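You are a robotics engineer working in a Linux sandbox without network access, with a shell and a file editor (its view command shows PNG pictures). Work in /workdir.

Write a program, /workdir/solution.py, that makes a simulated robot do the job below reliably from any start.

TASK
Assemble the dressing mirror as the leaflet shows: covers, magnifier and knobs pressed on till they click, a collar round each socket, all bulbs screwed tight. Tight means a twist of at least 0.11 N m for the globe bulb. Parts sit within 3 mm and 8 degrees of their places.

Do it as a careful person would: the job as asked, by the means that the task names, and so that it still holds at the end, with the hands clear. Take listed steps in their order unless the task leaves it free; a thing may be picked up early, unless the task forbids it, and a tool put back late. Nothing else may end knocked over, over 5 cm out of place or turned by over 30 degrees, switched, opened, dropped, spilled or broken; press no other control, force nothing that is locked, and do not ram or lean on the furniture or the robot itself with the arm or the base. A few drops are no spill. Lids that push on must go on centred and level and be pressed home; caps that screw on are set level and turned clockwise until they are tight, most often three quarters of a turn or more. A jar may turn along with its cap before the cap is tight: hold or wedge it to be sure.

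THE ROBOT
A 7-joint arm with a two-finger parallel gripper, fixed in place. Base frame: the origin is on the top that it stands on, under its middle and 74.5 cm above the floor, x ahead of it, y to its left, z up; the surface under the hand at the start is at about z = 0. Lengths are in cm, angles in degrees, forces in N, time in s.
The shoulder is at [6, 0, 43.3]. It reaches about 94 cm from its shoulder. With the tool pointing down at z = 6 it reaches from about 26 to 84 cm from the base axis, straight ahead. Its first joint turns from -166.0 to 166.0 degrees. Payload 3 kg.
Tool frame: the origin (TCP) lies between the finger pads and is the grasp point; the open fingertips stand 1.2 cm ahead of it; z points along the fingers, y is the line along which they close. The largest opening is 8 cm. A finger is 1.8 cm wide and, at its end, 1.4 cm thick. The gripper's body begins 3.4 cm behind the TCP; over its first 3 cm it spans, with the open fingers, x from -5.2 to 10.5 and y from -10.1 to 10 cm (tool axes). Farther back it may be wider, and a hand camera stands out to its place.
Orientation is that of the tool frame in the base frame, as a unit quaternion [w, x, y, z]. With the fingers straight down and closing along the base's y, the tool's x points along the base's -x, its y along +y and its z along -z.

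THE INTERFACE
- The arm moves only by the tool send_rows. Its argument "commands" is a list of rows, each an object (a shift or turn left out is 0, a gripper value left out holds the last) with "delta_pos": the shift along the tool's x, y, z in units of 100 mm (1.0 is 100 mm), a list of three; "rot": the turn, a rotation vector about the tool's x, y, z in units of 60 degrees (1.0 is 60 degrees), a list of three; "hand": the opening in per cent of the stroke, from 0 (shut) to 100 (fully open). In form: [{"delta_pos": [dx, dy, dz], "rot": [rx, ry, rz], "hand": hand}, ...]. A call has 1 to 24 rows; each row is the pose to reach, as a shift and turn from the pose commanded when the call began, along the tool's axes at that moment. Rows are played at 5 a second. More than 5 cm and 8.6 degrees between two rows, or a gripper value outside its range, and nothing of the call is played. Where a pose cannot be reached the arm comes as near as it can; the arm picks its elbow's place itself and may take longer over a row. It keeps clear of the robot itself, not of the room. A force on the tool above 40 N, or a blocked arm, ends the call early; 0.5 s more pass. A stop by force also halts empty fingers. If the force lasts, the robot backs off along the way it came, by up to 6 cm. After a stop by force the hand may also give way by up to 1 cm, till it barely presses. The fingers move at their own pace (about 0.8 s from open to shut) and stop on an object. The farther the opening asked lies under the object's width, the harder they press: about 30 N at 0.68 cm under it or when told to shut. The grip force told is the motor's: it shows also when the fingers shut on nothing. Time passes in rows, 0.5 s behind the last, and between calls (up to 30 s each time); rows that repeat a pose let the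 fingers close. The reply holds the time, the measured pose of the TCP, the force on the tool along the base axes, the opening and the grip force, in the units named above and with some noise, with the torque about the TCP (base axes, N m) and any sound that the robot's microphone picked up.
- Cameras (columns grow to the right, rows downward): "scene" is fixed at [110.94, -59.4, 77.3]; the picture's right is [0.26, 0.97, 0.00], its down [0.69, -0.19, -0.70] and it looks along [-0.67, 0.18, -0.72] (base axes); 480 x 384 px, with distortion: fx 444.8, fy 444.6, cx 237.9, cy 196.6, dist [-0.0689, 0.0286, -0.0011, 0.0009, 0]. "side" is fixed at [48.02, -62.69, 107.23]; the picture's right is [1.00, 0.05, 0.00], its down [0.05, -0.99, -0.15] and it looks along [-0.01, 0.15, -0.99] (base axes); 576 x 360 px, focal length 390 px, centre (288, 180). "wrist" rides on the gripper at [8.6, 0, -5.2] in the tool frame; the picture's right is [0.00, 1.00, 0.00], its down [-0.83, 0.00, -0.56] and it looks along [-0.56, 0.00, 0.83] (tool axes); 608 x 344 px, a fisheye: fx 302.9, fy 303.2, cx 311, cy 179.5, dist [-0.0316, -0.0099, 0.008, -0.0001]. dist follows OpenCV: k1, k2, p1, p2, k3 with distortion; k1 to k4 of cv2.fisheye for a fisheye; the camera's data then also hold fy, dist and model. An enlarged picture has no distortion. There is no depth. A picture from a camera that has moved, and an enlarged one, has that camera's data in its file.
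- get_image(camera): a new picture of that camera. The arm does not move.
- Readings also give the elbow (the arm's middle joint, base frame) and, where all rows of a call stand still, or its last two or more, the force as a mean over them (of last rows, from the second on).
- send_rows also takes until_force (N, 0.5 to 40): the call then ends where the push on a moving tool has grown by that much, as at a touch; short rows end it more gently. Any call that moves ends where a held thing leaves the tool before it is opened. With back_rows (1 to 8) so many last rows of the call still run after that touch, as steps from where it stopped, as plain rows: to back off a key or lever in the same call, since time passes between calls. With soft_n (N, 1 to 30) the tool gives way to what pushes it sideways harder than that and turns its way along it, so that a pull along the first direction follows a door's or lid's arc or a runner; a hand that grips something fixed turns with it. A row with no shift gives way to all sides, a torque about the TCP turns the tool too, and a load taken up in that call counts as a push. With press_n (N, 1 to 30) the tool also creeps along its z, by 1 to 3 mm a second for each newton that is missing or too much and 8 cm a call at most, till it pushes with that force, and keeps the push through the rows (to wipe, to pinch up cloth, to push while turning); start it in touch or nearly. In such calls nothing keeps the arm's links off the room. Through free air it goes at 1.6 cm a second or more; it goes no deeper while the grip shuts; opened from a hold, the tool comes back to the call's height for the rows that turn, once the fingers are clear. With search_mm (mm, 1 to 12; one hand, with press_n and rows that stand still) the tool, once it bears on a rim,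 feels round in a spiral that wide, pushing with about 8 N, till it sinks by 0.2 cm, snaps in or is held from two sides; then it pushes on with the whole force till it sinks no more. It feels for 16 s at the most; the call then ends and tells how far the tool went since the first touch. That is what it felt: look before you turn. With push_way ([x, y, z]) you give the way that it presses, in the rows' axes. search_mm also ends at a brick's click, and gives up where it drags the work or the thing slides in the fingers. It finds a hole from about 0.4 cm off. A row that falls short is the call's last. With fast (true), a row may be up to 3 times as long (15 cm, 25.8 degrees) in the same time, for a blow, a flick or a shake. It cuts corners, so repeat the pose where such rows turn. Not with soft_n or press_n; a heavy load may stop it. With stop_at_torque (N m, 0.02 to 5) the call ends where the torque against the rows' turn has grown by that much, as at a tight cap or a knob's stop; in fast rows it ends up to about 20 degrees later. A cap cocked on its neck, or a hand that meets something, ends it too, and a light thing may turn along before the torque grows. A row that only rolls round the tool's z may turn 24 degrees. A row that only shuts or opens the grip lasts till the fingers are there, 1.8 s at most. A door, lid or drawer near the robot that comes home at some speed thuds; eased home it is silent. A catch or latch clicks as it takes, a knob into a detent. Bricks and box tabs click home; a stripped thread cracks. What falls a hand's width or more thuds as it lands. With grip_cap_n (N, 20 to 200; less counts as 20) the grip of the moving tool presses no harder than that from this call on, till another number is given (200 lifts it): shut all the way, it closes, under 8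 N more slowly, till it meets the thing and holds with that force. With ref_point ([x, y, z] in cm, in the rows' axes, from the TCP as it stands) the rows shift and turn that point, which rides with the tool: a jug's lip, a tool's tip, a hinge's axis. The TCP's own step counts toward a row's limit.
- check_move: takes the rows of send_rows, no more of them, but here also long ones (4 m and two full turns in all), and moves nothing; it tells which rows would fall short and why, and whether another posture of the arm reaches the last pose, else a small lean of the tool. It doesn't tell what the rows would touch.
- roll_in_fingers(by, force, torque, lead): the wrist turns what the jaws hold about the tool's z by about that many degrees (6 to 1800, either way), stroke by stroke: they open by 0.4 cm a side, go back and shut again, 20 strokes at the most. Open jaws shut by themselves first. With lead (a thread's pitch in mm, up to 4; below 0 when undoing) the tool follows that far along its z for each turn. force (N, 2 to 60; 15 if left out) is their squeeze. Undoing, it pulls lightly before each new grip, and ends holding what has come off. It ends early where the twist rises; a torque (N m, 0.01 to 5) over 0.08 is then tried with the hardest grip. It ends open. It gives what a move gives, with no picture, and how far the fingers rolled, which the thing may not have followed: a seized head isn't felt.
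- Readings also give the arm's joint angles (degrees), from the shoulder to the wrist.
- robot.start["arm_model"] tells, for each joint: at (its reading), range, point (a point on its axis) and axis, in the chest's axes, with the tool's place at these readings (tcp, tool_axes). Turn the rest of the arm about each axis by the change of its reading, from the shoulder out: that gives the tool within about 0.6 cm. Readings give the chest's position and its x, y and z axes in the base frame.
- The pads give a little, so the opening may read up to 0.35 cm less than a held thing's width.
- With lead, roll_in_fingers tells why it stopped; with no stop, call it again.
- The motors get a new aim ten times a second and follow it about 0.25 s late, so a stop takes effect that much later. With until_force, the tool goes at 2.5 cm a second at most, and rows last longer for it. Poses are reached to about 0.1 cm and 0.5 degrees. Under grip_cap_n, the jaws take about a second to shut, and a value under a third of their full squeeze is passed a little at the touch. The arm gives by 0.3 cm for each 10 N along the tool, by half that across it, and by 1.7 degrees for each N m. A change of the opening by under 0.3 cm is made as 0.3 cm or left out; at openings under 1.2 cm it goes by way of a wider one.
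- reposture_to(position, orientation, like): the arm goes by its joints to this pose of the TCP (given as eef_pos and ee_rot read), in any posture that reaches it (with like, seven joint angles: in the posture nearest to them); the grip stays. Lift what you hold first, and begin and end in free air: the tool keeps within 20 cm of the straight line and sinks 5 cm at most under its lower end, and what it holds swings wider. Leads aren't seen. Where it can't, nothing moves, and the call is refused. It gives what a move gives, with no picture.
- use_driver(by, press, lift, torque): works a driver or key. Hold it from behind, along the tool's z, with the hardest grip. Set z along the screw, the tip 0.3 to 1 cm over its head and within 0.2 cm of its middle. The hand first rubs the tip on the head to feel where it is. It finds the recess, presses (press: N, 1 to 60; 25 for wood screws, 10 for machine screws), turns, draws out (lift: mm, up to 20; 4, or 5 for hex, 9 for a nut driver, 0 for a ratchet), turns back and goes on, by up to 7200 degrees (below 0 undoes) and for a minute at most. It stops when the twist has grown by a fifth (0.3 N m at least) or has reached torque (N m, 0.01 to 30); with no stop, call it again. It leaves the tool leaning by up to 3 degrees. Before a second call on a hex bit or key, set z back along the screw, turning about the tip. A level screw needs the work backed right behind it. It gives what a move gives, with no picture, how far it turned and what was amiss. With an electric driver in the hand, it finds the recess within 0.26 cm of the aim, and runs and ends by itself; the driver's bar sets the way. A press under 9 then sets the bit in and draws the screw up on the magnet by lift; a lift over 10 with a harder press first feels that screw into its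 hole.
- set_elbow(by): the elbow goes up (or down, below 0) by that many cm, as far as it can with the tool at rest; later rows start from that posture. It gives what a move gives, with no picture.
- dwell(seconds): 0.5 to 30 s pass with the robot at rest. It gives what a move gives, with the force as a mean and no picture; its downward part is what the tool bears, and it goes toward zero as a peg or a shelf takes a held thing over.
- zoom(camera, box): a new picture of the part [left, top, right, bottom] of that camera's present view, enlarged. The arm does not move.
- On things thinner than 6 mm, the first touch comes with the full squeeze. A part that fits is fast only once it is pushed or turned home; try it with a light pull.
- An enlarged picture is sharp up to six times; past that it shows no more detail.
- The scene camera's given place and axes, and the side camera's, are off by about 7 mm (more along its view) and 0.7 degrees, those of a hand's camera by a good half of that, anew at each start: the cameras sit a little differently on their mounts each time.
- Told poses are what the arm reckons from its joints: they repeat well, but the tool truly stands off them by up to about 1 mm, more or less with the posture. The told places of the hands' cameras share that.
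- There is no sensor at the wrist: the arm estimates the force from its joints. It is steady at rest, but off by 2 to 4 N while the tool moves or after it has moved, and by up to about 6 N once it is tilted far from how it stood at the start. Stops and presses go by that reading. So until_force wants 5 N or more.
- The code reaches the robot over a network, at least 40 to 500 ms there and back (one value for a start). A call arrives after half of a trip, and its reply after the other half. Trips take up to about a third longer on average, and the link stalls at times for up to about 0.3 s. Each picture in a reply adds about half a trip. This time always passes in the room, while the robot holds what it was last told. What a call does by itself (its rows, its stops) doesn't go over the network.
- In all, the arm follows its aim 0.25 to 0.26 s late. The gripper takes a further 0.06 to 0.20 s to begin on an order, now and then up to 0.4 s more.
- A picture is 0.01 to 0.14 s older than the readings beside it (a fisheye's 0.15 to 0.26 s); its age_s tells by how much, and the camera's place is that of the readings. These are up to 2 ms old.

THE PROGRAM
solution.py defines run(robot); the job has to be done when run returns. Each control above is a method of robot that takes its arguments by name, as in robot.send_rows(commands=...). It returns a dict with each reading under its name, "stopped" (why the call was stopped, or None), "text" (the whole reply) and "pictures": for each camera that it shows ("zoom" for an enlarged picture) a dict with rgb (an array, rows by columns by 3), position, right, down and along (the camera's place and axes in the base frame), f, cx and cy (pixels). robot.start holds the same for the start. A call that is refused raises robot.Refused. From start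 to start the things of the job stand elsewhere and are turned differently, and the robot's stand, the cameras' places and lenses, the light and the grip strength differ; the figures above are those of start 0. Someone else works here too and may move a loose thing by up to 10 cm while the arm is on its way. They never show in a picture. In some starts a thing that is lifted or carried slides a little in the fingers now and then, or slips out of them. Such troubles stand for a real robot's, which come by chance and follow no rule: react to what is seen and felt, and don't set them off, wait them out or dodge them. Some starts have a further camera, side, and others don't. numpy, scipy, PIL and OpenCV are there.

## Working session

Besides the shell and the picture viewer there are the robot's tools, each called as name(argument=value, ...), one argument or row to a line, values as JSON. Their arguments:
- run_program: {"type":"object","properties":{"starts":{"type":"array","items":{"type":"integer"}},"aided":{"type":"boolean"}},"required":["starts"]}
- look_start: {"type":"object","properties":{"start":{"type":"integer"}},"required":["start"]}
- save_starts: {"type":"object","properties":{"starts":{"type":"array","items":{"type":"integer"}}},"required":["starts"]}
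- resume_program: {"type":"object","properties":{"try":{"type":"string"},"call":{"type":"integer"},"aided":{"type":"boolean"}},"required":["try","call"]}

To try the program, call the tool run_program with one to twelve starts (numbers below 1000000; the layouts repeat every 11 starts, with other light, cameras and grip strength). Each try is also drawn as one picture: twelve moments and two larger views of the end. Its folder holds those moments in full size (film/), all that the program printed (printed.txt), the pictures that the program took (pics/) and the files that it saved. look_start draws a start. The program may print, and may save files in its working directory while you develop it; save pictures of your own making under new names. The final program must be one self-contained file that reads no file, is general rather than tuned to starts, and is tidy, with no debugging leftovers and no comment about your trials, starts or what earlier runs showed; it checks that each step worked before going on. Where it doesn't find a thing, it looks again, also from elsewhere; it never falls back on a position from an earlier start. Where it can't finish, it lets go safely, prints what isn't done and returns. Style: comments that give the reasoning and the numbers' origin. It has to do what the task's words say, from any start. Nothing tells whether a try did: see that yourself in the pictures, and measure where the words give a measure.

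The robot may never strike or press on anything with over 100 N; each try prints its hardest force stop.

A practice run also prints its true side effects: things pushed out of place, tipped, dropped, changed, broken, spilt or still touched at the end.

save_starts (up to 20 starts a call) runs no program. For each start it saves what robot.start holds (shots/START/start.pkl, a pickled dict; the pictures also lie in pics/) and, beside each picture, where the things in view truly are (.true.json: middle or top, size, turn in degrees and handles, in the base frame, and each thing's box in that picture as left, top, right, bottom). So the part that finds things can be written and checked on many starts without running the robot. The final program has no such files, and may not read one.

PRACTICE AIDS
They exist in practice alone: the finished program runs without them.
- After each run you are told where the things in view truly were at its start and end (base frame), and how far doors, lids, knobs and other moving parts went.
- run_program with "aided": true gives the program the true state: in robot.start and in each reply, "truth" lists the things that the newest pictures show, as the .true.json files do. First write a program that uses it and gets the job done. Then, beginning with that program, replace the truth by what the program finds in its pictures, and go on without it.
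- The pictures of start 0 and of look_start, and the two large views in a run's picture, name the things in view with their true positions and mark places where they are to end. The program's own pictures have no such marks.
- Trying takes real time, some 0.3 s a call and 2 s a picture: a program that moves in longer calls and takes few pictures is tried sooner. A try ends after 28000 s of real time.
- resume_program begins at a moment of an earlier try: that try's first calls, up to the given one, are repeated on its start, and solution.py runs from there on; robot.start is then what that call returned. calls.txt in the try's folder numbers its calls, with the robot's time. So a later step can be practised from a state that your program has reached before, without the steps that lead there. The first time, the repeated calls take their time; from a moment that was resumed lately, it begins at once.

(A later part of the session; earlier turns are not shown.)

```bash
cd /workdir && cat build.sh && wc -l src/*.py && cat src/a_head.py src/b_parts.py src/c_arm.py
```

```text
#!/bin/bash
# usage: build.sh [extra dev files]
cd /workdir && cat src/*.py "$@" > solution.py && python3 -c "import ast;ast.parse(open('solution.py').read())" && wc -l solution.py
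   48 src/a_head.py
  110 src/b_parts.py
  205 src/c_arm.py
   75 src/d_cam.py
  207 src/e_see.py
  178 src/f_room.py
  580 src/g_job.py
 1403 total
"""Assembles the dressing mirror in the leaflet's order: covers, magnifier, knobs, collars, bulbs.

Lengths are in cm, angles in degrees, forces in N. Every part is a turned shape of known size, so it is
found by laying its outline over the pictures. The frame's six sockets also calibrate the hand camera.
"""
import math
from contextlib import suppress
from dataclasses import dataclass

import cv2
import numpy as np
from scipy.optimize import least_squares
from scipy.spatial.transform import Rotation

UP = np.array([0.0, 0.0, 1.0])


class Trouble(Exception):
    """A step did not work out."""


def vec(*values):
    return np.array(values, float)


def unit(vectors):
    return vectors / np.maximum(np.linalg.norm(vectors, axis=-1, keepdims=True), 1e-9)


def rot(axis, degrees):
    return Rotation.from_euler(axis, degrees, degrees=True).as_matrix()


def heading(degrees):
    return rot("z", degrees)[:, 0]


def wrap(degrees, middle=0.0):
    return (degrees - middle + 180.0) % 360.0 - 180.0 + middle


def at_height(point, z):
    return vec(point[0], point[1], z)


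def apart(a, b):
    """Distance as seen from above."""
    return math.hypot(a[0] - b[0], a[1] - b[1])


# ------------------------------------------------------------------------------------------ the parts
# All sizes are measured on hand-camera pictures of the kit.

# Weights on the logarithms of red, green and blue. Those that sum to zero are blind to shadows.
DARK = ((-0.33, -0.33, -0.33),)
RED = ((2.0, -2.0, 0.0),)
PINK = ((1.0, -2.0, 1.0),)
YELLOW = ((2.0, 0.0, -2.0),)
ANY_COLOUR = ((0.6, 0.6, 0.6), (3.0, 0.0, -3.0))


@dataclass(frozen=True)
class Contour:
    """The outline of a turned shape, given as rings (height over the foot, radius)."""
    rings: tuple
    tint: tuple
    sign: int = 1           # 1: the inside has more of the tint, -1: less, 0: either
    shows: str = "all"      # of a piece of a longer shape only the "tip" or the "flanks" are edges


class Kind:
    """A shape to look for: its outline first, then any rim inside it."""

    def __init__(self, name, *contours):
        self.name, self.contours = name, contours
        heights, radii = zip(*contours[0].rings)
        self.height, self.middle, self.radius = heights[-1], (heights[0] + heights[-1]) / 2, max(radii)
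        self.extent = self.radius + self.height / 2     # from the middle, in any attitude

    @property
    def silhouette(self):
        return Kind(self.name, self.contours[0])

    def half_height(self, axis):
        """From the middle up to the highest point, with the part's axis pointing that way."""
        level = math.hypot(axis[0], axis[1])
        return max((height - self.middle) * axis[2] + radius * level for height, radius in self.contours[0].rings)

    def on_glass(self):
        """The shape together with its mirror image."""
        first = self.contours[0]
        rings = tuple((-height, radius) for height, radius in first.rings[::-1]) + first.rings
        return Kind(self.name, Contour(rings, first.tint, first.sign), *self.contours[1:])


GLOBE, GLOBE_HEIGHT = 2.25, 5.05        # a bulb's radius, and its middle over its foot
PITCH = 0.28                            # of its thread
GLOBE_RINGS = tuple((GLOBE_HEIGHT + GLOBE * math.sin(a), GLOBE * math.cos(a)) for a in np.radians(range(-60, 91, 10)))

COVER = Kind("cover", Contour(((0.0, 0.9), (0.7, 0.9), (1.1, 0.82), (1.2, 0.66)), ANY_COLOUR, 0))
MAGNIFIER = Kind("magnifier", Contour(((0.0, 2.6), (1.15, 2.6), (1.3, 2.52)), PINK), Contour(((1.3, 2.3),), PINK, -1))
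KNOB = Kind("knob", Contour(((0.0, 1.2), (1.35, 1.2), (1.5, 1.12)), DARK))
COLLAR = Kind("collar", Contour(((0.0, 1.8), (1.35, 1.8), (1.6, 1.66)), RED), Contour(((1.6, 1.3),), ANY_COLOUR, 0))
BULB = Kind("bulb", Contour(GLOBE_RINGS, ANY_COLOUR, 0))
BARE_BULB = Kind("bulb", *BULB.contours, Contour(((-0.05, 0.2), (0.1, 0.37), (0.5, 0.68)), ANY_COLOUR, 0, "tip"),
                 Contour(((0.5, 0.685), (1.7, 0.685)), ANY_COLOUR, 0, "flanks"))
SOCKET = Kind("socket", Contour(((0.0, 1.1), (1.65, 1.1), (1.8, 0.95)), DARK))
MOUTH = Kind("socket's mouth", Contour(((1.75, 0.8),), YELLOW))
BOSS = Kind("boss", Contour(((0.0, 1.2), (0.6, 1.2)), DARK))
STUD = Kind("stud", Contour(((0.42, 0.45), (0.5, 0.37)), YELLOW)).on_glass()
SHAFT = Kind("shaft", Contour(((0.0, 0.3), (0.9, 0.3)), ANY_COLOUR, 0))

TABLE_TOP, BOARD_TOP, TRAY_TOP, FRAME_TOP, GLASS_TOP = 0.0, 0.8, 2.6, 2.8, 3.2

# Where the parts' feet belong, from the frame's middle; its y points from the boss to the studs.
STUDS = ((-5.0, 8.6, GLASS_TOP), (5.0, 8.6, GLASS_TOP))
BOSSES = ((0.0, -8.6, FRAME_TOP),)
SHAFTS = ((-5.8, -8.6, FRAME_TOP), (5.8, -8.6, FRAME_TOP))
SOCKETS = tuple((x, y, FRAME_TOP) for x in (-10.5, 10.5) for y in (7.8, 0.0, -7.8))

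# The leaflet's order: each kind of part, what it goes onto, and where.
STEPS = {COVER: (STUD, STUDS), MAGNIFIER: (BOSS, BOSSES), KNOB: (SHAFT, SHAFTS),
         COLLAR: (SOCKET, SOCKETS[::-1]), BULB: (SOCKET, SOCKETS)}

# How far over its place a part rests on its peg before it is pressed or screwed home.
RESTS = {COVER: 0.15, MAGNIFIER: 0.15, KNOB: 0.2, COLLAR: 0.0, BULB: 0.9}


class Part:
    def __init__(self, kind, foot, fit=1.0, axis=UP):
        self.kind, self.foot, self.axis = kind, foot, axis
        self.fit = fit          # how well its outline matched
        self.tries = 0          # how often the hand has set out for it
        self.stray = False      # whether it may have fallen to where it lies

    @property
    def middle(self):
        return self.foot + self.kind.middle * self.axis

    @property
    def tilt(self):
        return math.degrees(math.acos(np.clip(self.axis[2], -1.0, 1.0)))

    @property
    def top(self):
        return self.middle[2] + self.kind.half_height(self.axis)

    def tilt_towards(self, yaw):
        """By how much its foot points towards `yaw`."""
        return math.degrees(math.atan2(-self.axis @ heading(yaw), self.axis[2]))

    def turned(self, axis):
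        return Part(self.kind, self.middle - self.kind.middle * axis, self.fit, axis)


def best_of(parts):
    return max(parts, key=lambda part: part.fit)


# ------------------------------------------------------------------------------------------ the arm

SHOULDER = vec(6.0, 0.0, 43.3)
FINGERTIP = 1.2             # the fingertips stand this far ahead of the TCP
FULL_OPENING = 8.0


def bearing(point):
    return math.degrees(math.atan2(point[1] - SHOULDER[1], point[0] - SHOULDER[0]))


def tool_axes(yaw, lean=0.0):
    """Fingers down, the camera looking towards `yaw`; `lean` tips the fingers that way as well."""
    return rot("z", yaw) @ rot("y", -lean) @ np.diag([-1.0, 1.0, -1.0])


def inner_reach(z):
    """The least radius for the upright hand at that height. Nearer in, the elbow swings out, and a wall is close by.

    By the arm's model the wrist stands 8.8 cm inside the TCP and 20.5 cm over it, and 24 cm or more from the shoulder.
    """
    return 8.8 + math.sqrt(max(24.0 ** 2 - (z + 20.5 - SHOULDER[2]) ** 2, 0.0))


def last_joint(point, yaw):
    """Joint 7 with the elbow upright; its range is -209 to 119, so -45 is its middle."""
    return wrap(bearing(point) - yaw, -45.0)


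@dataclass
class Pose:
    point: np.ndarray
    yaw: float
    lean: float = 0.0

    @property
    def axes(self):
        return tool_axes(self.yaw, self.lean)

    def at(self, point):
        return Pose(np.array(point, float), self.yaw, self.lean)

    def shifted(self, by):
        return self.at(self.point + by)

    def raised_to(self, z):
        return self.at(at_height(self.point, z))


def between(start, end, step, arc=False):
    """Poses from `start` to `end`, within a row's limits, turning the way that joint 7 has room for.

    With `arc` the way bends round the shoulder instead of cutting across the stand.
    """
    swing = wrap(bearing(end.point) - bearing(start.point))
    turn = swing - (last_joint(end.point, end.yaw) - last_joint(start.point, start.yaw))
    radii = apart(start.point, SHOULDER), apart(end.point, SHOULDER)
    length = np.linalg.norm(end.point - start.point)
    if arc:
        length = math.hypot(length, math.radians(swing) * max(radii) / 2)
    count = max(1, math.ceil(length / step), math.ceil(math.hypot(turn, end.lean - start.lean) / 8.0))
    poses = []
    for share in np.arange(1, count + 1) / count:
        point = start.point + share * (end.point - start.point)
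        if arc:
            out = heading(bearing(start.point) + share * swing) * (radii[0] + share * (radii[1] - radii[0]))
            point = at_height(SHOULDER + out, point[2])
        poses.append(Pose(point, start.yaw + share * turn, start.lean + share * (end.lean - start.lean)))
    return poses


class Arm:
    """Moves in the base frame. Rows count from the commanded pose, which is not told, so it is tracked here."""

    # Variances of a pose in cm and radians: how closely the arm comes to rest at it, and how little it may be known.
    AT_REST = np.diag([0.05 ** 2] * 3 + [0.004 ** 2] * 3)
    UNKNOWN = np.diag([1.0] * 3 + [0.01 ** 2] * 3)
    GIVE = 0.03                     # cm for each newton along the tool

    def __init__(self, robot):
        self.robot = robot
        self.snapped = False        # whether a snap was heard since this was last cleared
        self.read(robot.start)
        self.adopt()

    def read(self, reply):
        self.point = np.array(reply["eef_pos"], float)
        w, x, y, z = reply["ee_rot"]
        self.axes = Rotation.from_quat([x, y, z, w]).as_matrix()
        self.width, self.joints, self.elbow = reply["width"], reply["joint angles"], np.array(reply["elbow"], float)
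        self.load = reply["force"][2]       # with which the tool bears down
        self.snapped |= "snap" in str(reply.get("heard"))
        return reply

    def adopt(self):
        """The robot has chosen the commanded pose itself: start again from the measured one."""
        yaw = math.degrees(math.atan2(-self.axes[0, 1], self.axes[1, 1]))
        lean = math.degrees(math.atan2(self.axes[:, 2] @ heading(yaw), -self.axes[2, 2]))
        self.aim, self.aim_axes, self.doubt = Pose(self.point.copy(), yaw, lean), self.axes.copy(), self.UNKNOWN

    def advance(self, pose):
        """Any error in the commanded axes has bent the way to this pose."""
        spread = np.eye(6)
        spread[:3, 3:] = np.cross(pose.point - self.aim.point, np.eye(3))
        self.aim, self.aim_axes, self.doubt = pose, pose.axes, spread @ self.doubt @ spread.T

    def settle(self):
        """Where the tool rests in free air tells where it is commanded to be: a Kalman filter's update."""
        gain = self.doubt @ np.linalg.inv(self.doubt + self.AT_REST)
        turn = Rotation.from_matrix(self.axes @ self.aim_axes.T).as_rotvec()
        change = gain @ np.concatenate([self.point - self.aim.point, turn])
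        self.aim = self.aim.shifted(change[:3])
        self.aim_axes = Rotation.from_rotvec(change[3:]).as_matrix() @ self.aim_axes
        self.doubt = self.doubt - gain @ self.doubt + 0.01 * self.AT_REST

    def rows(self, poses, opening=None):
        rows = []
        for pose in poses:
            row = {"delta_pos": (self.aim_axes.T @ (pose.point - self.aim.point) / 10.0).tolist(),
                   "rot": (Rotation.from_matrix(self.aim_axes.T @ pose.axes).as_rotvec(degrees=True) / 60.0).tolist()}
            if opening is not None:
                row["hand"] = 100.0 * min(opening / FULL_OPENING, 1.0)
            rows.append(row)
        return rows

    def reaches(self, *poses):
        return "fall short" not in self.robot.check_move(commands=self.rows(poses))["text"]

    def play(self, poses, opening=None, **options):
        """Plays poses; returns "" when they all ran, else "touch", "short" or "stop"."""
        for first in range(0, len(poses), 24):
            part, origin = poses[first:first + 24], self.aim.point
            reply = self.read(self.robot.send_rows(commands=self.rows(part, opening), **options))
            why = reply["stopped"] or ""
            if "as much as was asked" in why and "row's line" in why:
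                line = unit(part[-1].point - origin)
                self.advance(part[-1].at(origin + line * ((self.point - origin) @ line)))
                self.doubt[:3, :3] += np.outer(line, line)
                return "touch"
            if why or "out of reach" in reply["text"]:
                self.adopt()
                return "stop" if why else "short"
            self.advance(part[-1])
        return ""

    def go(self, poses, opening=None):
        """A move through free air. Where the commanded pose was not well known, a second one makes up for that."""
        goal = poses[-1]
        for _ in range(2):
            ended = self.play(poses + [goal], opening)
            if ended:
                return ended
            self.settle()
            if np.linalg.norm(self.aim.point - goal.point) < 0.1:
                break
            poses = between(self.aim, goal, 0.5)
        return ""

    def move(self, pose, opening=None, step=4.0):
        return self.go(between(self.aim, pose, step), opening)

    def creep(self, pose, step=0.3, force=7.0):
        """A slow move that ends at a touch; the force reading is off by up to 4 N while the arm moves."""
        return self.play(between(self.aim, pose, step) + [pose], until_force=force)

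    def feel_around(self, reach):
        """From a rim, spirals out by up to `reach` till the held part sinks in."""
        down = (self.aim_axes.T @ -UP).tolist()
        self.read(self.robot.send_rows(commands=[{}] * 6, press_n=10, push_way=down, search_mm=10 * reach))
        self.adopt()

    def press_till_snap(self, lowest):
        """The arm is a spring, so aiming deeper presses harder, and nothing strikes if the part gives way.

        Push fits take up to about 25 N, and the reading may be 4 N off; at 40 N the robot would stop.
        """
        for _ in range(10):
            if self.snapped or self.load > 30.0 or self.point[2] < lowest:
                break
            more = np.clip((30.0 - self.load) / 2, 4.0, 10.0)
            if self.play([self.aim.shifted(-self.GIVE * more * UP)] * 3):
                break
        self.play([self.aim.raised_to(self.point[2] + 0.05)] * 2)

    def screw(self, degrees, torque):
        """Rolls a bulb clockwise along its thread. Returns whether the twist has reached that torque."""
        reply = self.read(self.robot.roll_in_fingers(by=degrees, force=15, torque=torque, lead=10 * PITCH))
        self.adopt()
        return "torque asked" in (reply["stopped"] or "")

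    def keep_elbow_up(self):
        if abs((self.elbow - SHOULDER) @ heading(bearing(self.point) + 90.0)) > 8.0:
            self.read(self.robot.set_elbow(by=20))

    def straighten(self):
        """The arm's own choice of posture may wind up the shoulder, which costs reach. Needs room round the hand."""
        x, y, z, w = Rotation.from_matrix(self.aim.axes).as_quat()
        upright = [bearing(self.point), 10.0, 0.0, 130.0, 0.0, 40.0, last_joint(self.point, self.aim.yaw)]
        with suppress(self.robot.Refused):      # then nothing has moved, and the posture has to do
            self.read(self.robot.reposture_to(position=self.aim.point.tolist(), orientation=[w, x, y, z], like=upright))
            self.adopt()

    def set_opening(self, opening, **options):
        self.read(self.robot.send_rows(commands=[{"hand": 100.0 * min(opening / FULL_OPENING, 1.0)}], **options))
```

```bash
cd /workdir && cat src/g_job.py
```

```text
# ------------------------------------------------------------------------------------------ the job

@dataclass
class Grip:
    """How a part sits in the fingers."""
    kind: Kind
    foot: np.ndarray        # in the tool's axes
    lean: float             # the tool's lean at which the part stands upright

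    @classmethod
    def planned(cls, kind, lean, aside=0.0, higher=0.0):
        """The usual grip, or one that is so far `aside` on the pads and `higher` by that share of the part."""
        up = tool_axes(0.0, lean).T @ UP
        if kind is BULB:    # by the globe's middle; leaning, nearer the pads' ends, which adds reach
            return cls(kind, vec(0.3 * lean, 0.0, 0.5 * abs(lean)) / 40.0 - GLOBE_HEIGHT * up, lean)
        # Low on its side, but so that the fingertips stay 0.35 or 0.45 cm off the frame when it is pressed home.
        height = (0.55 if kind is COVER else 0.65) + higher * kind.height
        return cls(kind, vec(aside, 0.0, FINGERTIP - 0.2) - height * up, lean)

    def pose(self, foot, yaw, tilt=0.0):
        """The tool's pose that has the part's foot there, tilted towards `yaw` by so much."""
        return Pose(foot - tool_axes(yaw, self.lean + tilt) @ self.foot, yaw, self.lean + tilt)

    def points(self):
        """The part's underside in the tool's axes."""
        rings = ((0.0, 0.7),) + GLOBE_RINGS[:7:3] if self.kind is BULB else ((0.0, self.kind.radius),)
        points = [radius * heading(turn) + height * UP for height, radius in rings for turn in range(0, 360, 30)]
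        return self.foot + np.array(points) @ tool_axes(0.0, self.lean)


class Job:
    TURNS = (0, 90, -90, 45, -45, 135, -135, 20, -20, 70, -70, 110, -110, 160, -160, 180)    # from the frame's yaw
    INNER, OUTER = 33.0, 75.0       # between these radii round the shoulder the upright hand is free at any height used

    def __init__(self, robot):
        self.robot = robot
        self.arm = Arm(robot)
        self.eyes = Eyes(robot, self.arm)
        self.frame = Frame()
        self.room = None
        self.grip = None
        self.source = None          # the held part as it lay, and the yaw and tilt with which it was taken
        self.spare = None           # a free spot, from which a part has been taken
        self.dropped = False        # whether anything has slipped out of the fingers yet
        self.mistaken = []          # parts that a survey showed and a closer look did not
        self.lenience = 0.0         # by how much a fit may fall short, once whole searches have found nothing

    # ---- moving

    def yaws(self, point):
        """Yaws for the hand at that point, the handiest first, that leave joint 7 well inside its range."""
        return [self.frame.yaw + turn for turn in self.TURNS if -172 < last_joint(point, self.frame.yaw + turn) < 92]

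    def route(self, goal, opening=None):
        """Up, across and down, as low as is clear: what slips out of the fingers should not fall far."""
        start = self.arm.aim
        stops = [start, goal]
        if apart(start.point, goal.point) > 8.0 or abs(wrap(start.yaw - goal.yaw)) > 10.0:
            # The hand has no room to turn beside the robot's stand.
            stops[1:1] = [pose.shifted(heading(bearing(pose.point)) * (self.INNER - apart(pose.point, SHOULDER)))
                          for pose in stops if apart(pose.point, SHOULDER) < self.INNER]
        shape = hand_points(max(opening or 0.0, self.arm.width))
        if self.grip:
            shape = np.vstack([shape, self.grip.points()])
        legs = list(zip(stops, stops[1:]))
        floor = max(pose.point[2] - self.room.clearance(pose, shape, 1.0)
                    for leg in legs for pose in [leg[0]] + between(*leg, 1.5, arc=True)) + 0.9
        stops = [pose.raised_to(max(pose.point[2], floor)) for pose in stops]
        poses = between(start, stops[0], 3.0) + stops[:1]
        for leg in zip(stops, stops[1:]):
            poses += between(*leg, 4.0, arc=True)
        return poses + stops[-1:] + between(stops[-1], goal, 2.0)

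    def travel(self, goal, opening=None):
        if self.arm.go(self.route(goal, opening), opening):
            raise Trouble("the arm was stopped on its way")
        if abs(goal.lean) < 10.0:
            self.arm.keep_elbow_up()

    def can_travel(self, goal, *onward):
        """Whether the arm reaches all of the way to `goal`, and the poses `onward` from there."""
        poses = self.route(goal)
        return self.arm.reaches(*poses[::-math.ceil(len(poses) / 18)][::-1], *onward)

    def over(self, point, z, yaw):
        """The upright hand over the point, or as near to that as it reaches."""
        radius = np.clip(apart(point, SHOULDER), inner_reach(z), self.OUTER)
        return Pose(at_height(SHOULDER + radius * heading(bearing(point)), z), yaw)

    def overlook(self, spot):
        """Goes where the camera, which sees from straight down to 50 degrees ahead, covers 16 cm round the spot."""
        for back in (8.0, 14.0):
            for yaw in self.yaws(spot):
                pose = self.over(spot - back * heading(yaw), 26.0, yaw)
                if self.room.clearance(pose, hand_points(FULL_OPENING), 2.0) > 2.0 and self.can_travel(pose):
                    self.travel(pose, None if self.grip else FULL_OPENING)
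                    return True
        return False

    # ---- looking

    def frame_guesses(self):
        """Places for the frame: from the fixed cameras first, then from a sweep with the hand camera."""
        for camera in ("scene", "side"):
            if camera in self.robot.start["pictures"]:
                yield self.frame.search(dict(self.robot.start["pictures"][camera]), vec(20.0, 0.0, 0.0), 70.0)
        for turn in (0, -35, 35, -70, 70, -105, 105):
            spot = at_height(SHOULDER + 55.0 * heading(turn), 0.0)
            self.arm.go(between(self.arm.aim, self.arm.aim.raised_to(40.0), 4.0))
            self.arm.go(between(self.arm.aim, Pose(spot - 12.0 * heading(turn) + 40.0 * UP, turn), 4.0, arc=True))
            yield self.frame.search(self.eyes.look(ball_corners(spot, 30.0)), spot, 25.0)

    def refind_frame(self, half):
        """Looks for the frame from above, up to `half` from where it was thought to be."""
        middle = self.frame.point((0.0, 0.0, FRAME_TOP))
        if not self.overlook(middle):
            return False
        told = self.eyes.told(ball_corners(middle, 14.0 + half))
        fit, place = self.frame.search(corrected(told, self.eyes.error), middle, half)
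        if fit < SEEN:
            return False
        self.frame.place = place
        return self.frame.adjust([told], self.eyes.error, 1.0)[1] >= 4

    def frame_picture(self):
        marks = self.frame.point([seat for _, seat in self.frame.landmarks()])
        shown = marks[in_view(self.eyes.view(), marks + UP)]
        return self.eyes.told(np.vstack([ball_corners(mark + UP, 2.5) for mark in (shown if len(shown) else marks)]))

    def find_frame(self):
        # The hand may start just over the leaflet.
        self.arm.move(self.arm.aim.raised_to(max(self.arm.point[2], 35.0)), FULL_OPENING)
        self.arm.straighten()
        for fit, place in self.frame_guesses():
            if fit > SEEN:
                self.frame.place = place
                self.room = Room(self.frame)
                self.arm.go(between(self.arm.aim, Pose(self.frame.point((-8.0, 0.0, 35.0)), place[2]), 4.0, arc=True))
                if self.refind_frame(14.0):
                    return
        raise Trouble("the frame was not found")

    def calibrate(self):
        """Views with the hand turned opposite ways part the camera's error from the frame's place."""
        pictures = [self.frame_picture()]
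        for x, y, z, turn in ((0, -3, 18, 90), (10.5, 0, 12, 0), (0, 3, 15, -90), (-10.5, 0, 12, 0)):
            pose = Pose(self.frame.point((x, y, z)), self.frame.yaw + turn)
            if pose.yaw in self.yaws(pose.point) and self.can_travel(pose):
                self.travel(pose)
                pictures.append(self.frame_picture())
        error = self.eyes.error
        for half in (1.4, 0.4):
            error, agreeing = self.frame.adjust(pictures, error, half, calibrate=True)
        if agreeing < 16:
            raise Trouble("the views of the frame do not agree")
        self.eyes.error = error

    def missing(self, kind):
        return [seat for seat in STEPS[kind][1] if (kind, seat) not in self.frame.fitted]

    def loose(self, kind):
        return [part for part in self.room.loose if part.kind is kind]

    def ruled_out(self, part):
        """Whether the part cannot be there, or a closer look has already disproved it."""
        disproved = any(other.kind is part.kind and apart(part.middle, other.middle) < 0.8 for other in self.mistaken)
        return disproved or not self.room.admits(part)

    def survey(self, spot):
        """Renews the list of loose parts within 16 cm of the spot, from four enlarged pictures."""
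        if not self.overlook(spot):
            return
        room, yaw, views, seen = self.room, self.arm.aim.yaw, [], []
        for turn in (45, 135, 225, 315):
            middle = at_height(spot + 11.3 * heading(yaw + turn), BOARD_TOP)
            picture = self.eyes.look(middle + box_corners((-10.5, -10.5, 0.0), (10.5, 10.5, 6.0)) @ rot("z", yaw).T)
            views.append((picture, middle))
            feet = room.ground(grid(middle, 8.4, 0.2, yaw))
            seen += [part for kind in STEPS if self.missing(kind) for part in candidates(picture, kind, feet)]
        before = room.loose
        room.loose = [part for part in before if np.abs((part.foot - spot) @ rot("z", yaw))[:2].max() > 16.0]
        # A collar's hole looks like a knob or a cover, so the kinds that are surest claim their spots first.
        for kind in (MAGNIFIER, COLLAR, KNOB, BULB, COVER):
            for part in sorted((part for part in seen if part.kind is kind), key=lambda part: -part.fit):
                if self.ruled_out(part) or any(hides(picture, part, other, 0.8) for other in room.loose + room.fixed()):
                    continue
                same = [other for other in before if other.kind is kind and apart(other.foot, part.foot) < 0.4]
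                part.tries, part.stray = (same[0].tries, same[0].stray) if same else (0, self.dropped)
                room.loose.append(part)
            surplus = sorted(self.loose(kind), key=lambda part: -part.fit)[len(self.missing(kind)):]
            room.loose = [part for part in room.loose if part not in surplus]
        room.holes += [part.foot for part in self.loose(BULB) if not part.stray]
        for kind in STEPS:
            if self.dropped and len(self.loose(kind)) < len(self.missing(kind)):
                self.hunt(kind, [(picture, room.ground(grid(middle, 8.4, 0.3, yaw))) for picture, middle in views])

    def hunt(self, kind, views):
        """Adds the likeliest fallen part of that kind to the loose ones. A view is a picture and the ground in it."""
        guesses = [(part, picture) for picture, ground in views for part in tumbled(picture, kind, ground)
                   if not any(hides(picture, part, other, 0.4) for other in self.room.lookalikes(part))]
        parts = []
        for guess, picture in sorted(guesses, key=lambda pair: -pair[0].fit)[:8]:
            part = polish([picture], kind.silhouette, guess, 0.4, 0.3, 0.1)
            if part.fit > SURE - self.lenience and right_colour(picture, part) and not self.ruled_out(part):
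                part.stray = True
                parts.append(part)
        self.room.loose += sorted(parts, key=lambda part: -part.fit)[:1]

    def find(self, kind):
        """The next loose part of that kind to be taken."""
        # Fallen parts go first, as they may lie on others. Small parts go from the frame outwards, so that none is
        # carried over the rest; bulbs from the robot outwards, so that a leaning hand has room behind it.
        end, first = (1.0, SHOULDER) if kind is BULB else (-1.0, self.frame.place)
        spots = [self.frame.point((end * x, y, 0.0))
                 for x, y in ((30, -10), (30, 10), (0, -6), (48, -4), (0, 8), (-28, -4))]
        for index, spot in enumerate(spots + [None]):
            if len(self.loose(kind)) >= (len(self.missing(kind)) if index < 2 else 1):
                return min(self.loose(kind),
                           key=lambda part: (part.tries // 2, not part.stray, apart(part.foot, first)))
            if spot is not None:
                self.survey(spot)
        self.mistaken, self.lenience = [], min(self.lenience + 0.05, SEEN - CHANCE)
        raise Trouble(f"no loose {kind.name} is to be seen")

    def close_up(self, part):
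        """The part measured from near by. Its size in the picture tells which surface it stands on."""
        picture = self.eyes.look(ball_corners(part.middle, part.kind.radius + 2.5))
        levels = [part.foot[2]] if part.foot[2] > BOARD_TOP or part.kind is BULB else [BOARD_TOP, TABLE_TOP]
        return best_of(locate(picture, part.kind, at_height(part.foot, z), 1.5) for z in levels)

    def examine(self, part):
        """A stray part measured from two sides, as it may lie in any way and at any height."""
        pictures, first = [], self.arm.aim.yaw
        for turn in (0.0, 90.0, -90.0):
            pose = self.over(part.middle, part.top + 7.0, first + turn)
            if not pictures or len(pictures) < 2 and self.can_travel(pose):
                self.travel(pose)
                pictures.append(self.eyes.look(ball_corners(part.middle, part.kind.extent + 2.5)))
        readings, level = [measure(pictures, part)], float(self.frame.top(part.middle))
        if level and part.kind is not BULB:     # faint outlines on paint and glass mislead a free fit
            readings.append(measure_upright(pictures, part.kind, at_height(part.middle, level)))
        for found in readings:
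            known = any(np.linalg.norm(found.middle - other.middle) < 1.0 for other in self.room.lookalikes(part))
            if known or not self.room.admits(found):
                found.fit = 0.0
        return best_of(readings)

    def check_grip(self):
        """Measures how the part now sits in the fingers: it may have slid or turned between the pads."""
        grip, arm = self.grip, self.arm
        kind, pivot = (BARE_BULB, GLOBE_HEIGHT) if grip.kind is BULB else (grip.kind, grip.kind.height * 0.7)
        middle = (grip.foot + pivot * tool_axes(0.0, grip.lean).T @ UP) * (1.0, 0.0, 1.0)

        def in_tool(values):
            """Feet and axes for shifts along the tool's axes, and turns about its y and x."""
            lean, roll = np.radians(grip.lean + values[:, 3]), np.radians(values[:, 4])
            axes = np.stack([-np.sin(lean) * np.cos(roll), np.sin(roll), -np.cos(lean) * np.cos(roll)], 1)
            return middle + values[:, :3] - pivot * axes, axes

        def in_room(values):
            feet, axes = in_tool(values)
            return arm.point + feet @ arm.axes.T, axes @ arm.axes.T
< truncated lines 265-287 >
...}
        for yaw in math.degrees(math.atan2(part.axis[1], part.axis[0])) + np.arange(0.0, 360.0, 15.0):
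            askew = abs(part.axis @ heading(yaw + 90.0))
            for lean in (0.0, -12.0, 12.0, -25.0, 25.0, -40.0, 40.0):
                to_right = abs(lean - part.tilt_towards(yaw))
                # Flat pads straighten a cylinder, but not a globe; and a bulb cannot be stood up and taken anew.
                if askew < 0.02 and to_right < 46.0 if part.kind is BULB else askew < 0.3:
                    costs[yaw, lean] = 60.0 * askew + 0.4 * abs(lean) + max(to_right - 25.0, 0.0)
        return ways + sorted(costs, key=costs.get)

    def plan_grasp(self, part):
        """A grip, the tool's pose and the opening for it, within reach and with room for the hand; else None."""
        kind, out, ways = part.kind, heading(bearing(part.foot)), self.ways(part)
        floor = part.middle[2] - kind.half_height(-part.axis)
        failed = max(part.tries - 1, 0)     # what has not worked goes to the end of the list
        # The arm is coarse at either end of its reach, so keep some in hand if possible. Tight fits come last.
        for spare, gap, tight in ((1.0, 0.6, False), (0.0, 0.6, False), (0.0, 0.35, True)):
            opening = 2 * (kind.radius + gap)
            shape = hand_points(opening)
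            for yaw, lean in ways[failed:] + ways[:failed]:
                tilt = part.tilt_towards(yaw)
                foot = part.turned(tool_axes(yaw, tilt) @ -UP).foot
                # A leaning finger has one low corner; the part is held near that.
                holds = [(np.clip(lean / 50.0, -0.4, 0.4), 0.0)]
                if tight:
                    holds += [(aside, higher) for higher in (0.0, 0.3) for aside in (0.0, 0.55, -0.55)]
                for hold in holds:
                    grip = Grip.planned(kind, lean - tilt, *hold)
                    pose = grip.pose(foot, yaw, tilt)
                    if self.room.clearance(pose, shape, gap / 2, part.foot, floor) > 0.1:
                        if self.can_travel(self.viewpoint(part, pose), pose.shifted(5.0 * UP),
                                           pose.shifted(spare * out), pose.shifted(-spare * out), pose):
                            return grip, pose, opening
                        break
        return None

    def viewpoint(self, part, grasp):
        """From where to measure a part that is to be taken in the pose `grasp`."""
        if grasp.lean < 0.0 and not part.stray:
            return grasp.shifted(6.0 * UP)
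        return self.over(part.middle, part.top + 6.0, grasp.yaw)

    def approach(self, part):
        """Goes over the part and measures it. Returns the plan for its grasp."""
        part.tries += 1
        plan = None if part.stray else self.plan_grasp(part)
        self.travel(self.viewpoint(part, plan[1] if plan else Pose(part.foot, self.yaws(part.foot)[0])), FULL_OPENING)
        found = self.examine(part) if part.stray else self.close_up(part)
        if found.fit < SEEN - self.lenience:
            self.room.loose.remove(part)
            self.mistaken.append(part)
            self.survey(part.foot)
            raise Trouble(f"the {part.kind.name} is not where it was seen")
        part.foot, part.axis = found.foot, found.axis
        plan = self.plan_grasp(part)
        if not plan:
            raise Trouble(f"the fingers cannot get at the {part.kind.name}")
        return plan

    def fetch(self, part):
        arm, kind = self.arm, part.kind
        grip, pose, opening = self.approach(part)
        self.travel(pose.shifted((part.top - part.middle[2] + 3.0) * UP), opening)
        # Beside the board a fingertip may land on its edge; that leaves enough of the part to hold.
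        if arm.creep(pose, step=0.5) and np.linalg.norm(arm.point - pose.point) > 0.45:
            raise Trouble(f"the fingers were stopped short of the {kind.name}")
        self.room.loose.remove(part)
        arm.set_opening(0.0, grip_cap_n=25 if kind is BULB else 40)
        self.grip = Grip(kind, arm.axes.T @ (part.foot - arm.point) * (1.0, 0.0, 1.0), grip.lean)
        self.source = part, pose.yaw, pose.lean - grip.lean
        if self.spare is None or not part.stray and part.foot[2] <= BOARD_TOP:
            self.spare = part.foot
        if not self.holding() or arm.move(arm.aim.shifted(3.0 * UP), step=0.75) or not self.holding():
            raise Trouble(f"the {kind.name} is not in the fingers")
        self.lenience = 0.0
        if kind is not BULB and (part.tilt or abs(grip.lean) > 30.0):
            self.source = self.standing_place() or self.source
            raise Trouble(f"the {kind.name} has to be stood up first")

    def standing_place(self):
        """Where and how to set the held part down. It is flat: from a tilt of 50 degrees it tips onto its foot."""
        part = Part(self.grip.kind, self.spare)
        part.stray = True
        most = 25.0 if abs(self.grip.lean) < 70.0 else 40.0
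        tilt = np.clip(self.grip.lean, -most, most) - self.grip.lean
        for turn in self.TURNS:
            pose = self.grip.pose(part.foot, bearing(part.foot) + turn, tilt)
            lowest = pose.shifted(self.headroom(pose, 0.0) * UP)
            clear = self.room.clearance(lowest, hand_points(self.arm.width + 1.2), 0.5) > 0.0
            if clear and lowest.point[2] < pose.point[2] + 3.0 and self.can_travel(pose.shifted(4.5 * UP), pose):
                return part, pose.yaw, tilt
        return None

    def headroom(self, pose, least):
        """How far over the pose, if over `least`, the hand has to stay for its body to keep off things."""
        return max(0.4 - self.room.clearance(pose, HAND, 0.0, floor=BOARD_TOP), least)

    def holding(self):
        """The pads give, so the opening reads 0.1 to 0.2 cm under the part's width; a part held askew is wider."""
        return self.grip is not None and -0.4 < self.arm.width - 2 * self.grip.kind.radius < 0.35

    def release(self):
        """Opens just enough to leave the part alone."""
        self.arm.set_opening(2 * self.grip.kind.radius + 1.0)
        self.grip = None

    def rise(self, by=6.0):
        self.arm.move(self.arm.aim.shifted(by * UP), step=2.0)

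    def let_go(self):
        """After a mishap: lays a held part back as it was, and lifts the hand clear."""
        if self.holding():
            part, yaw, tilt = self.source
            self.travel(self.grip.pose(part.foot + 4.5 * UP, yaw, tilt))
            self.check_grip()
            pose = self.grip.pose(part.foot, yaw, tilt)
            self.arm.move(pose.shifted(4.0 * UP))
            self.arm.creep(pose.shifted(self.headroom(pose, -1.0) * UP))
            self.room.loose.append(part)
        if self.grip:
            self.release()
        self.rise()

    def recover(self):
        lost = self.grip is not None and not self.holding()
        self.let_go()
        spot = self.arm.point
        if abs(self.arm.joints[2]) > 45.0:
            self.travel(self.over(self.frame.point((0.0, -5.0, 0.0)), 34.0, self.frame.yaw))
            self.arm.straighten()
        if lost:
            self.dropped = True
            self.survey(spot)

    # ---- fitting

    def hover(self, seat, height, yaw):
        """Brings the upright hand over a seat and measures the frame from there: it may have been shifted."""
        for searched in (False, True):
            point = self.frame.point(seat) + height * UP
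            # A held part hides some of the landmarks; with the hand turned, others show.
            others = [other for other in self.yaws(point) if abs(wrap(other - yaw)) > 40.0]
            for pose in (Pose(point, way) for way in [yaw] + others[:2]):
                if pose.yaw == yaw or self.can_travel(pose):
                    self.travel(pose, None if self.grip else FULL_OPENING)
                    if self.frame.adjust([self.frame_picture()], self.eyes.error, 0.6)[1] >= 2:
                        return
            if searched or not self.refind_frame(14.0):
                raise Trouble("the frame is not where it was")

    def place_yaw(self, seat):
        foot, shape = self.frame.point(seat), hand_points(2 * self.grip.kind.radius + 1.0)
        for yaw in self.yaws(foot):
            pose = self.grip.pose(foot, yaw)
            clear = self.room.clearance(pose, shape, 0.25, without=foot) > 0.15
            if clear and self.can_travel(pose.shifted(5.0 * UP), pose):
                return yaw
        raise Trouble(f"there is no room for the fingers at the {self.grip.kind.name}'s place")

    def line_up(self, seat):
        """Brings the held part over its peg, measuring both on the spot. Returns the pose that seats it."""
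        yaw = self.place_yaw(seat)
        self.hover(seat, 4.5 + np.linalg.norm(self.grip.foot), yaw)
        self.travel(self.grip.pose(self.frame.point(seat) + 4.5 * UP, yaw))
        self.check_grip()
        pose = self.grip.pose(self.frame.point(seat), yaw)
        if self.arm.move(pose.shifted(3.5 * UP), step=0.8) or not self.holding():
            raise Trouble(f"the {self.grip.kind.name} did not get over its place")
        return pose

    def lower(self, seat):
        """Lowers the held part onto its peg and presses it, if it is one that clicks. Returns whether it went on."""
        arm, kind = self.arm, self.grip.kind
        pose = self.line_up(seat)
        rest = pose.point[2] + RESTS[kind]
        arm.snapped = False
        if arm.creep(pose.shifted(-0.15 * UP), step=0.25, force=6.0) not in ("", "touch"):
            raise Trouble(f"the {kind.name} was stopped short of its place")
        if rest + 0.2 < arm.point[2] < pose.point[2] + STEPS[kind][0].height + 0.5:     # it stands on the rim
            arm.feel_around(0.4)
        if not self.holding() or abs(arm.point[2] - rest) > 0.5:
            return arm.snapped
        if kind in (COLLAR, BULB):
            return True
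        arm.press_till_snap(lowest=pose.point[2] - 0.3)
        return arm.snapped

    def put(self, seat):
        kind = self.grip.kind
        for _ in range(2):
            if self.lower(seat):
                return self.release()
            self.rise(3.0)
            if not self.holding():
                break
        raise Trouble(f"the {kind.name} does not go onto its {STEPS[kind][0].name}")

    def screw(self, seat, height):
        """Turns a bulb that stands in its socket, that far over its place, till it is tight."""
        arm, home = self.arm, self.frame.point(seat) + GLOBE_HEIGHT * UP
        # With the fingers open round the globe, the hand can come upright about its middle.
        if arm.move(Pose(home + height * UP, arm.aim.yaw), 2 * GLOBE + 1.0, step=0.5):
            raise Trouble("the hand was stopped at the bulb")
        for _ in range(4):
            # The hand follows the thread down, so its height tells the turns that are left; one is to spare.
            turns = (arm.point[2] - home[2]) / PITCH + 1.0
            if turns < 0.2:
                break
            # The torque asked is well over the 0.11 N m needed, because its reading is only good to 0.08.
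            if arm.screw(min(360 * turns, 1800), torque=0.3):
                return
        raise Trouble("the bulb does not get tight")

    def inspect(self, kind, seat):
        """How far over its place a part of that kind is seen on the peg; None if there is none."""
        peg = MOUTH if kind is BULB else STEPS[kind][0]
        for yaw in [self.arm.aim.yaw] + self.yaws(self.frame.point(seat))[:3]:
            self.hover(seat, kind.height + 6.0, yaw)
            foot = self.frame.point(seat)
            picture = self.eyes.look(ball_corners(foot + kind.middle * UP, kind.radius + 2.0))
            shift, fit = refine([picture], kind.on_glass() if seat in STUDS else kind,
                                lambda shifts: (foot + shifts, UP), vec(0.15, 0.15, 0.5))
            if fit > SEEN and apart(shift, (0.0, 0.0)) < 0.4:
                return float(shift[2])
            if locate(picture, peg, foot, 0.3).fit > SURE:
                return None
        # Something covers the peg. If it has clicked or got tight, it is the part.
        return 0.0 if (kind, seat) in self.frame.fitted else None

    def mount(self, kind, seat, height):
        """Makes a part fast on the seat. `height` is that of one that has already come to lie on the peg, or None."""
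        foot = self.frame.point(seat)
        if height is None:
            self.fetch(self.find(kind))
            self.put(seat)
            height = RESTS[kind]
        else:
            self.room.loose = self.room.without(foot)
            if kind is BULB:
                self.travel(Pose(foot + (height + GLOBE_HEIGHT + 4.0) * UP, self.arm.aim.yaw))
            elif kind is not COLLAR or height >= 0.5:
                self.room.loose.append(Part(kind, foot + height * UP))
                self.fetch(self.room.loose[-1])
                self.put(seat)
        if kind is BULB:
            self.screw(seat, height)
        self.rise()

    def fit(self, kind, seat, again):
        """Fits one part and checks it. After a mishap it goes on from what the seat shows."""
        if again:
            self.recover()
        if seat in self.missing(kind):
            self.mount(kind, seat, self.inspect(kind, seat) if again else None)
            self.frame.fitted.add((kind, seat))
        height = self.inspect(kind, seat)
        if height is None or height >= 0.5 and kind in (COLLAR, BULB):
            self.frame.fitted.remove((kind, seat))
            raise Trouble(f"the {kind.name} is not in its place")

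    def get_bearings(self, again):
        if again:
            self.rise()
        self.find_frame()
        self.calibrate()
        for x in (28.0, -28.0):     # the bulbs' tray lies off one end of the frame, the small parts off the other
            self.survey(self.frame.point((x, 0.0, 0.0)))

    def persist(self, attempts, step, *arguments):
        """Runs the step till it works, telling it whether it has failed before."""
        for attempt in range(attempts):
            try:
                return step(*arguments, again=attempt > 0)
            except (Trouble, self.robot.Refused) as trouble:
                if attempt == attempts - 1:
                    raise
                print(f"Trying again: {trouble}.")

    def assemble(self):
        self.persist(3, self.get_bearings)
        for kind in STEPS:
            for seat in self.missing(kind):
                self.persist(12, self.fit, kind, seat)


def run(robot):
    job = Job(robot)
    for stage in (job.assemble, job.let_go):
        try:
            stage()
        except (Trouble, robot.Refused) as trouble:
            print(f"Stopped: {trouble}.")
    left = [f"{len(job.missing(kind))} x {kind.name}" for kind in STEPS if job.missing(kind)]
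    print("Not fitted: " + ", ".join(left) if left else "The mirror is assembled.")
```

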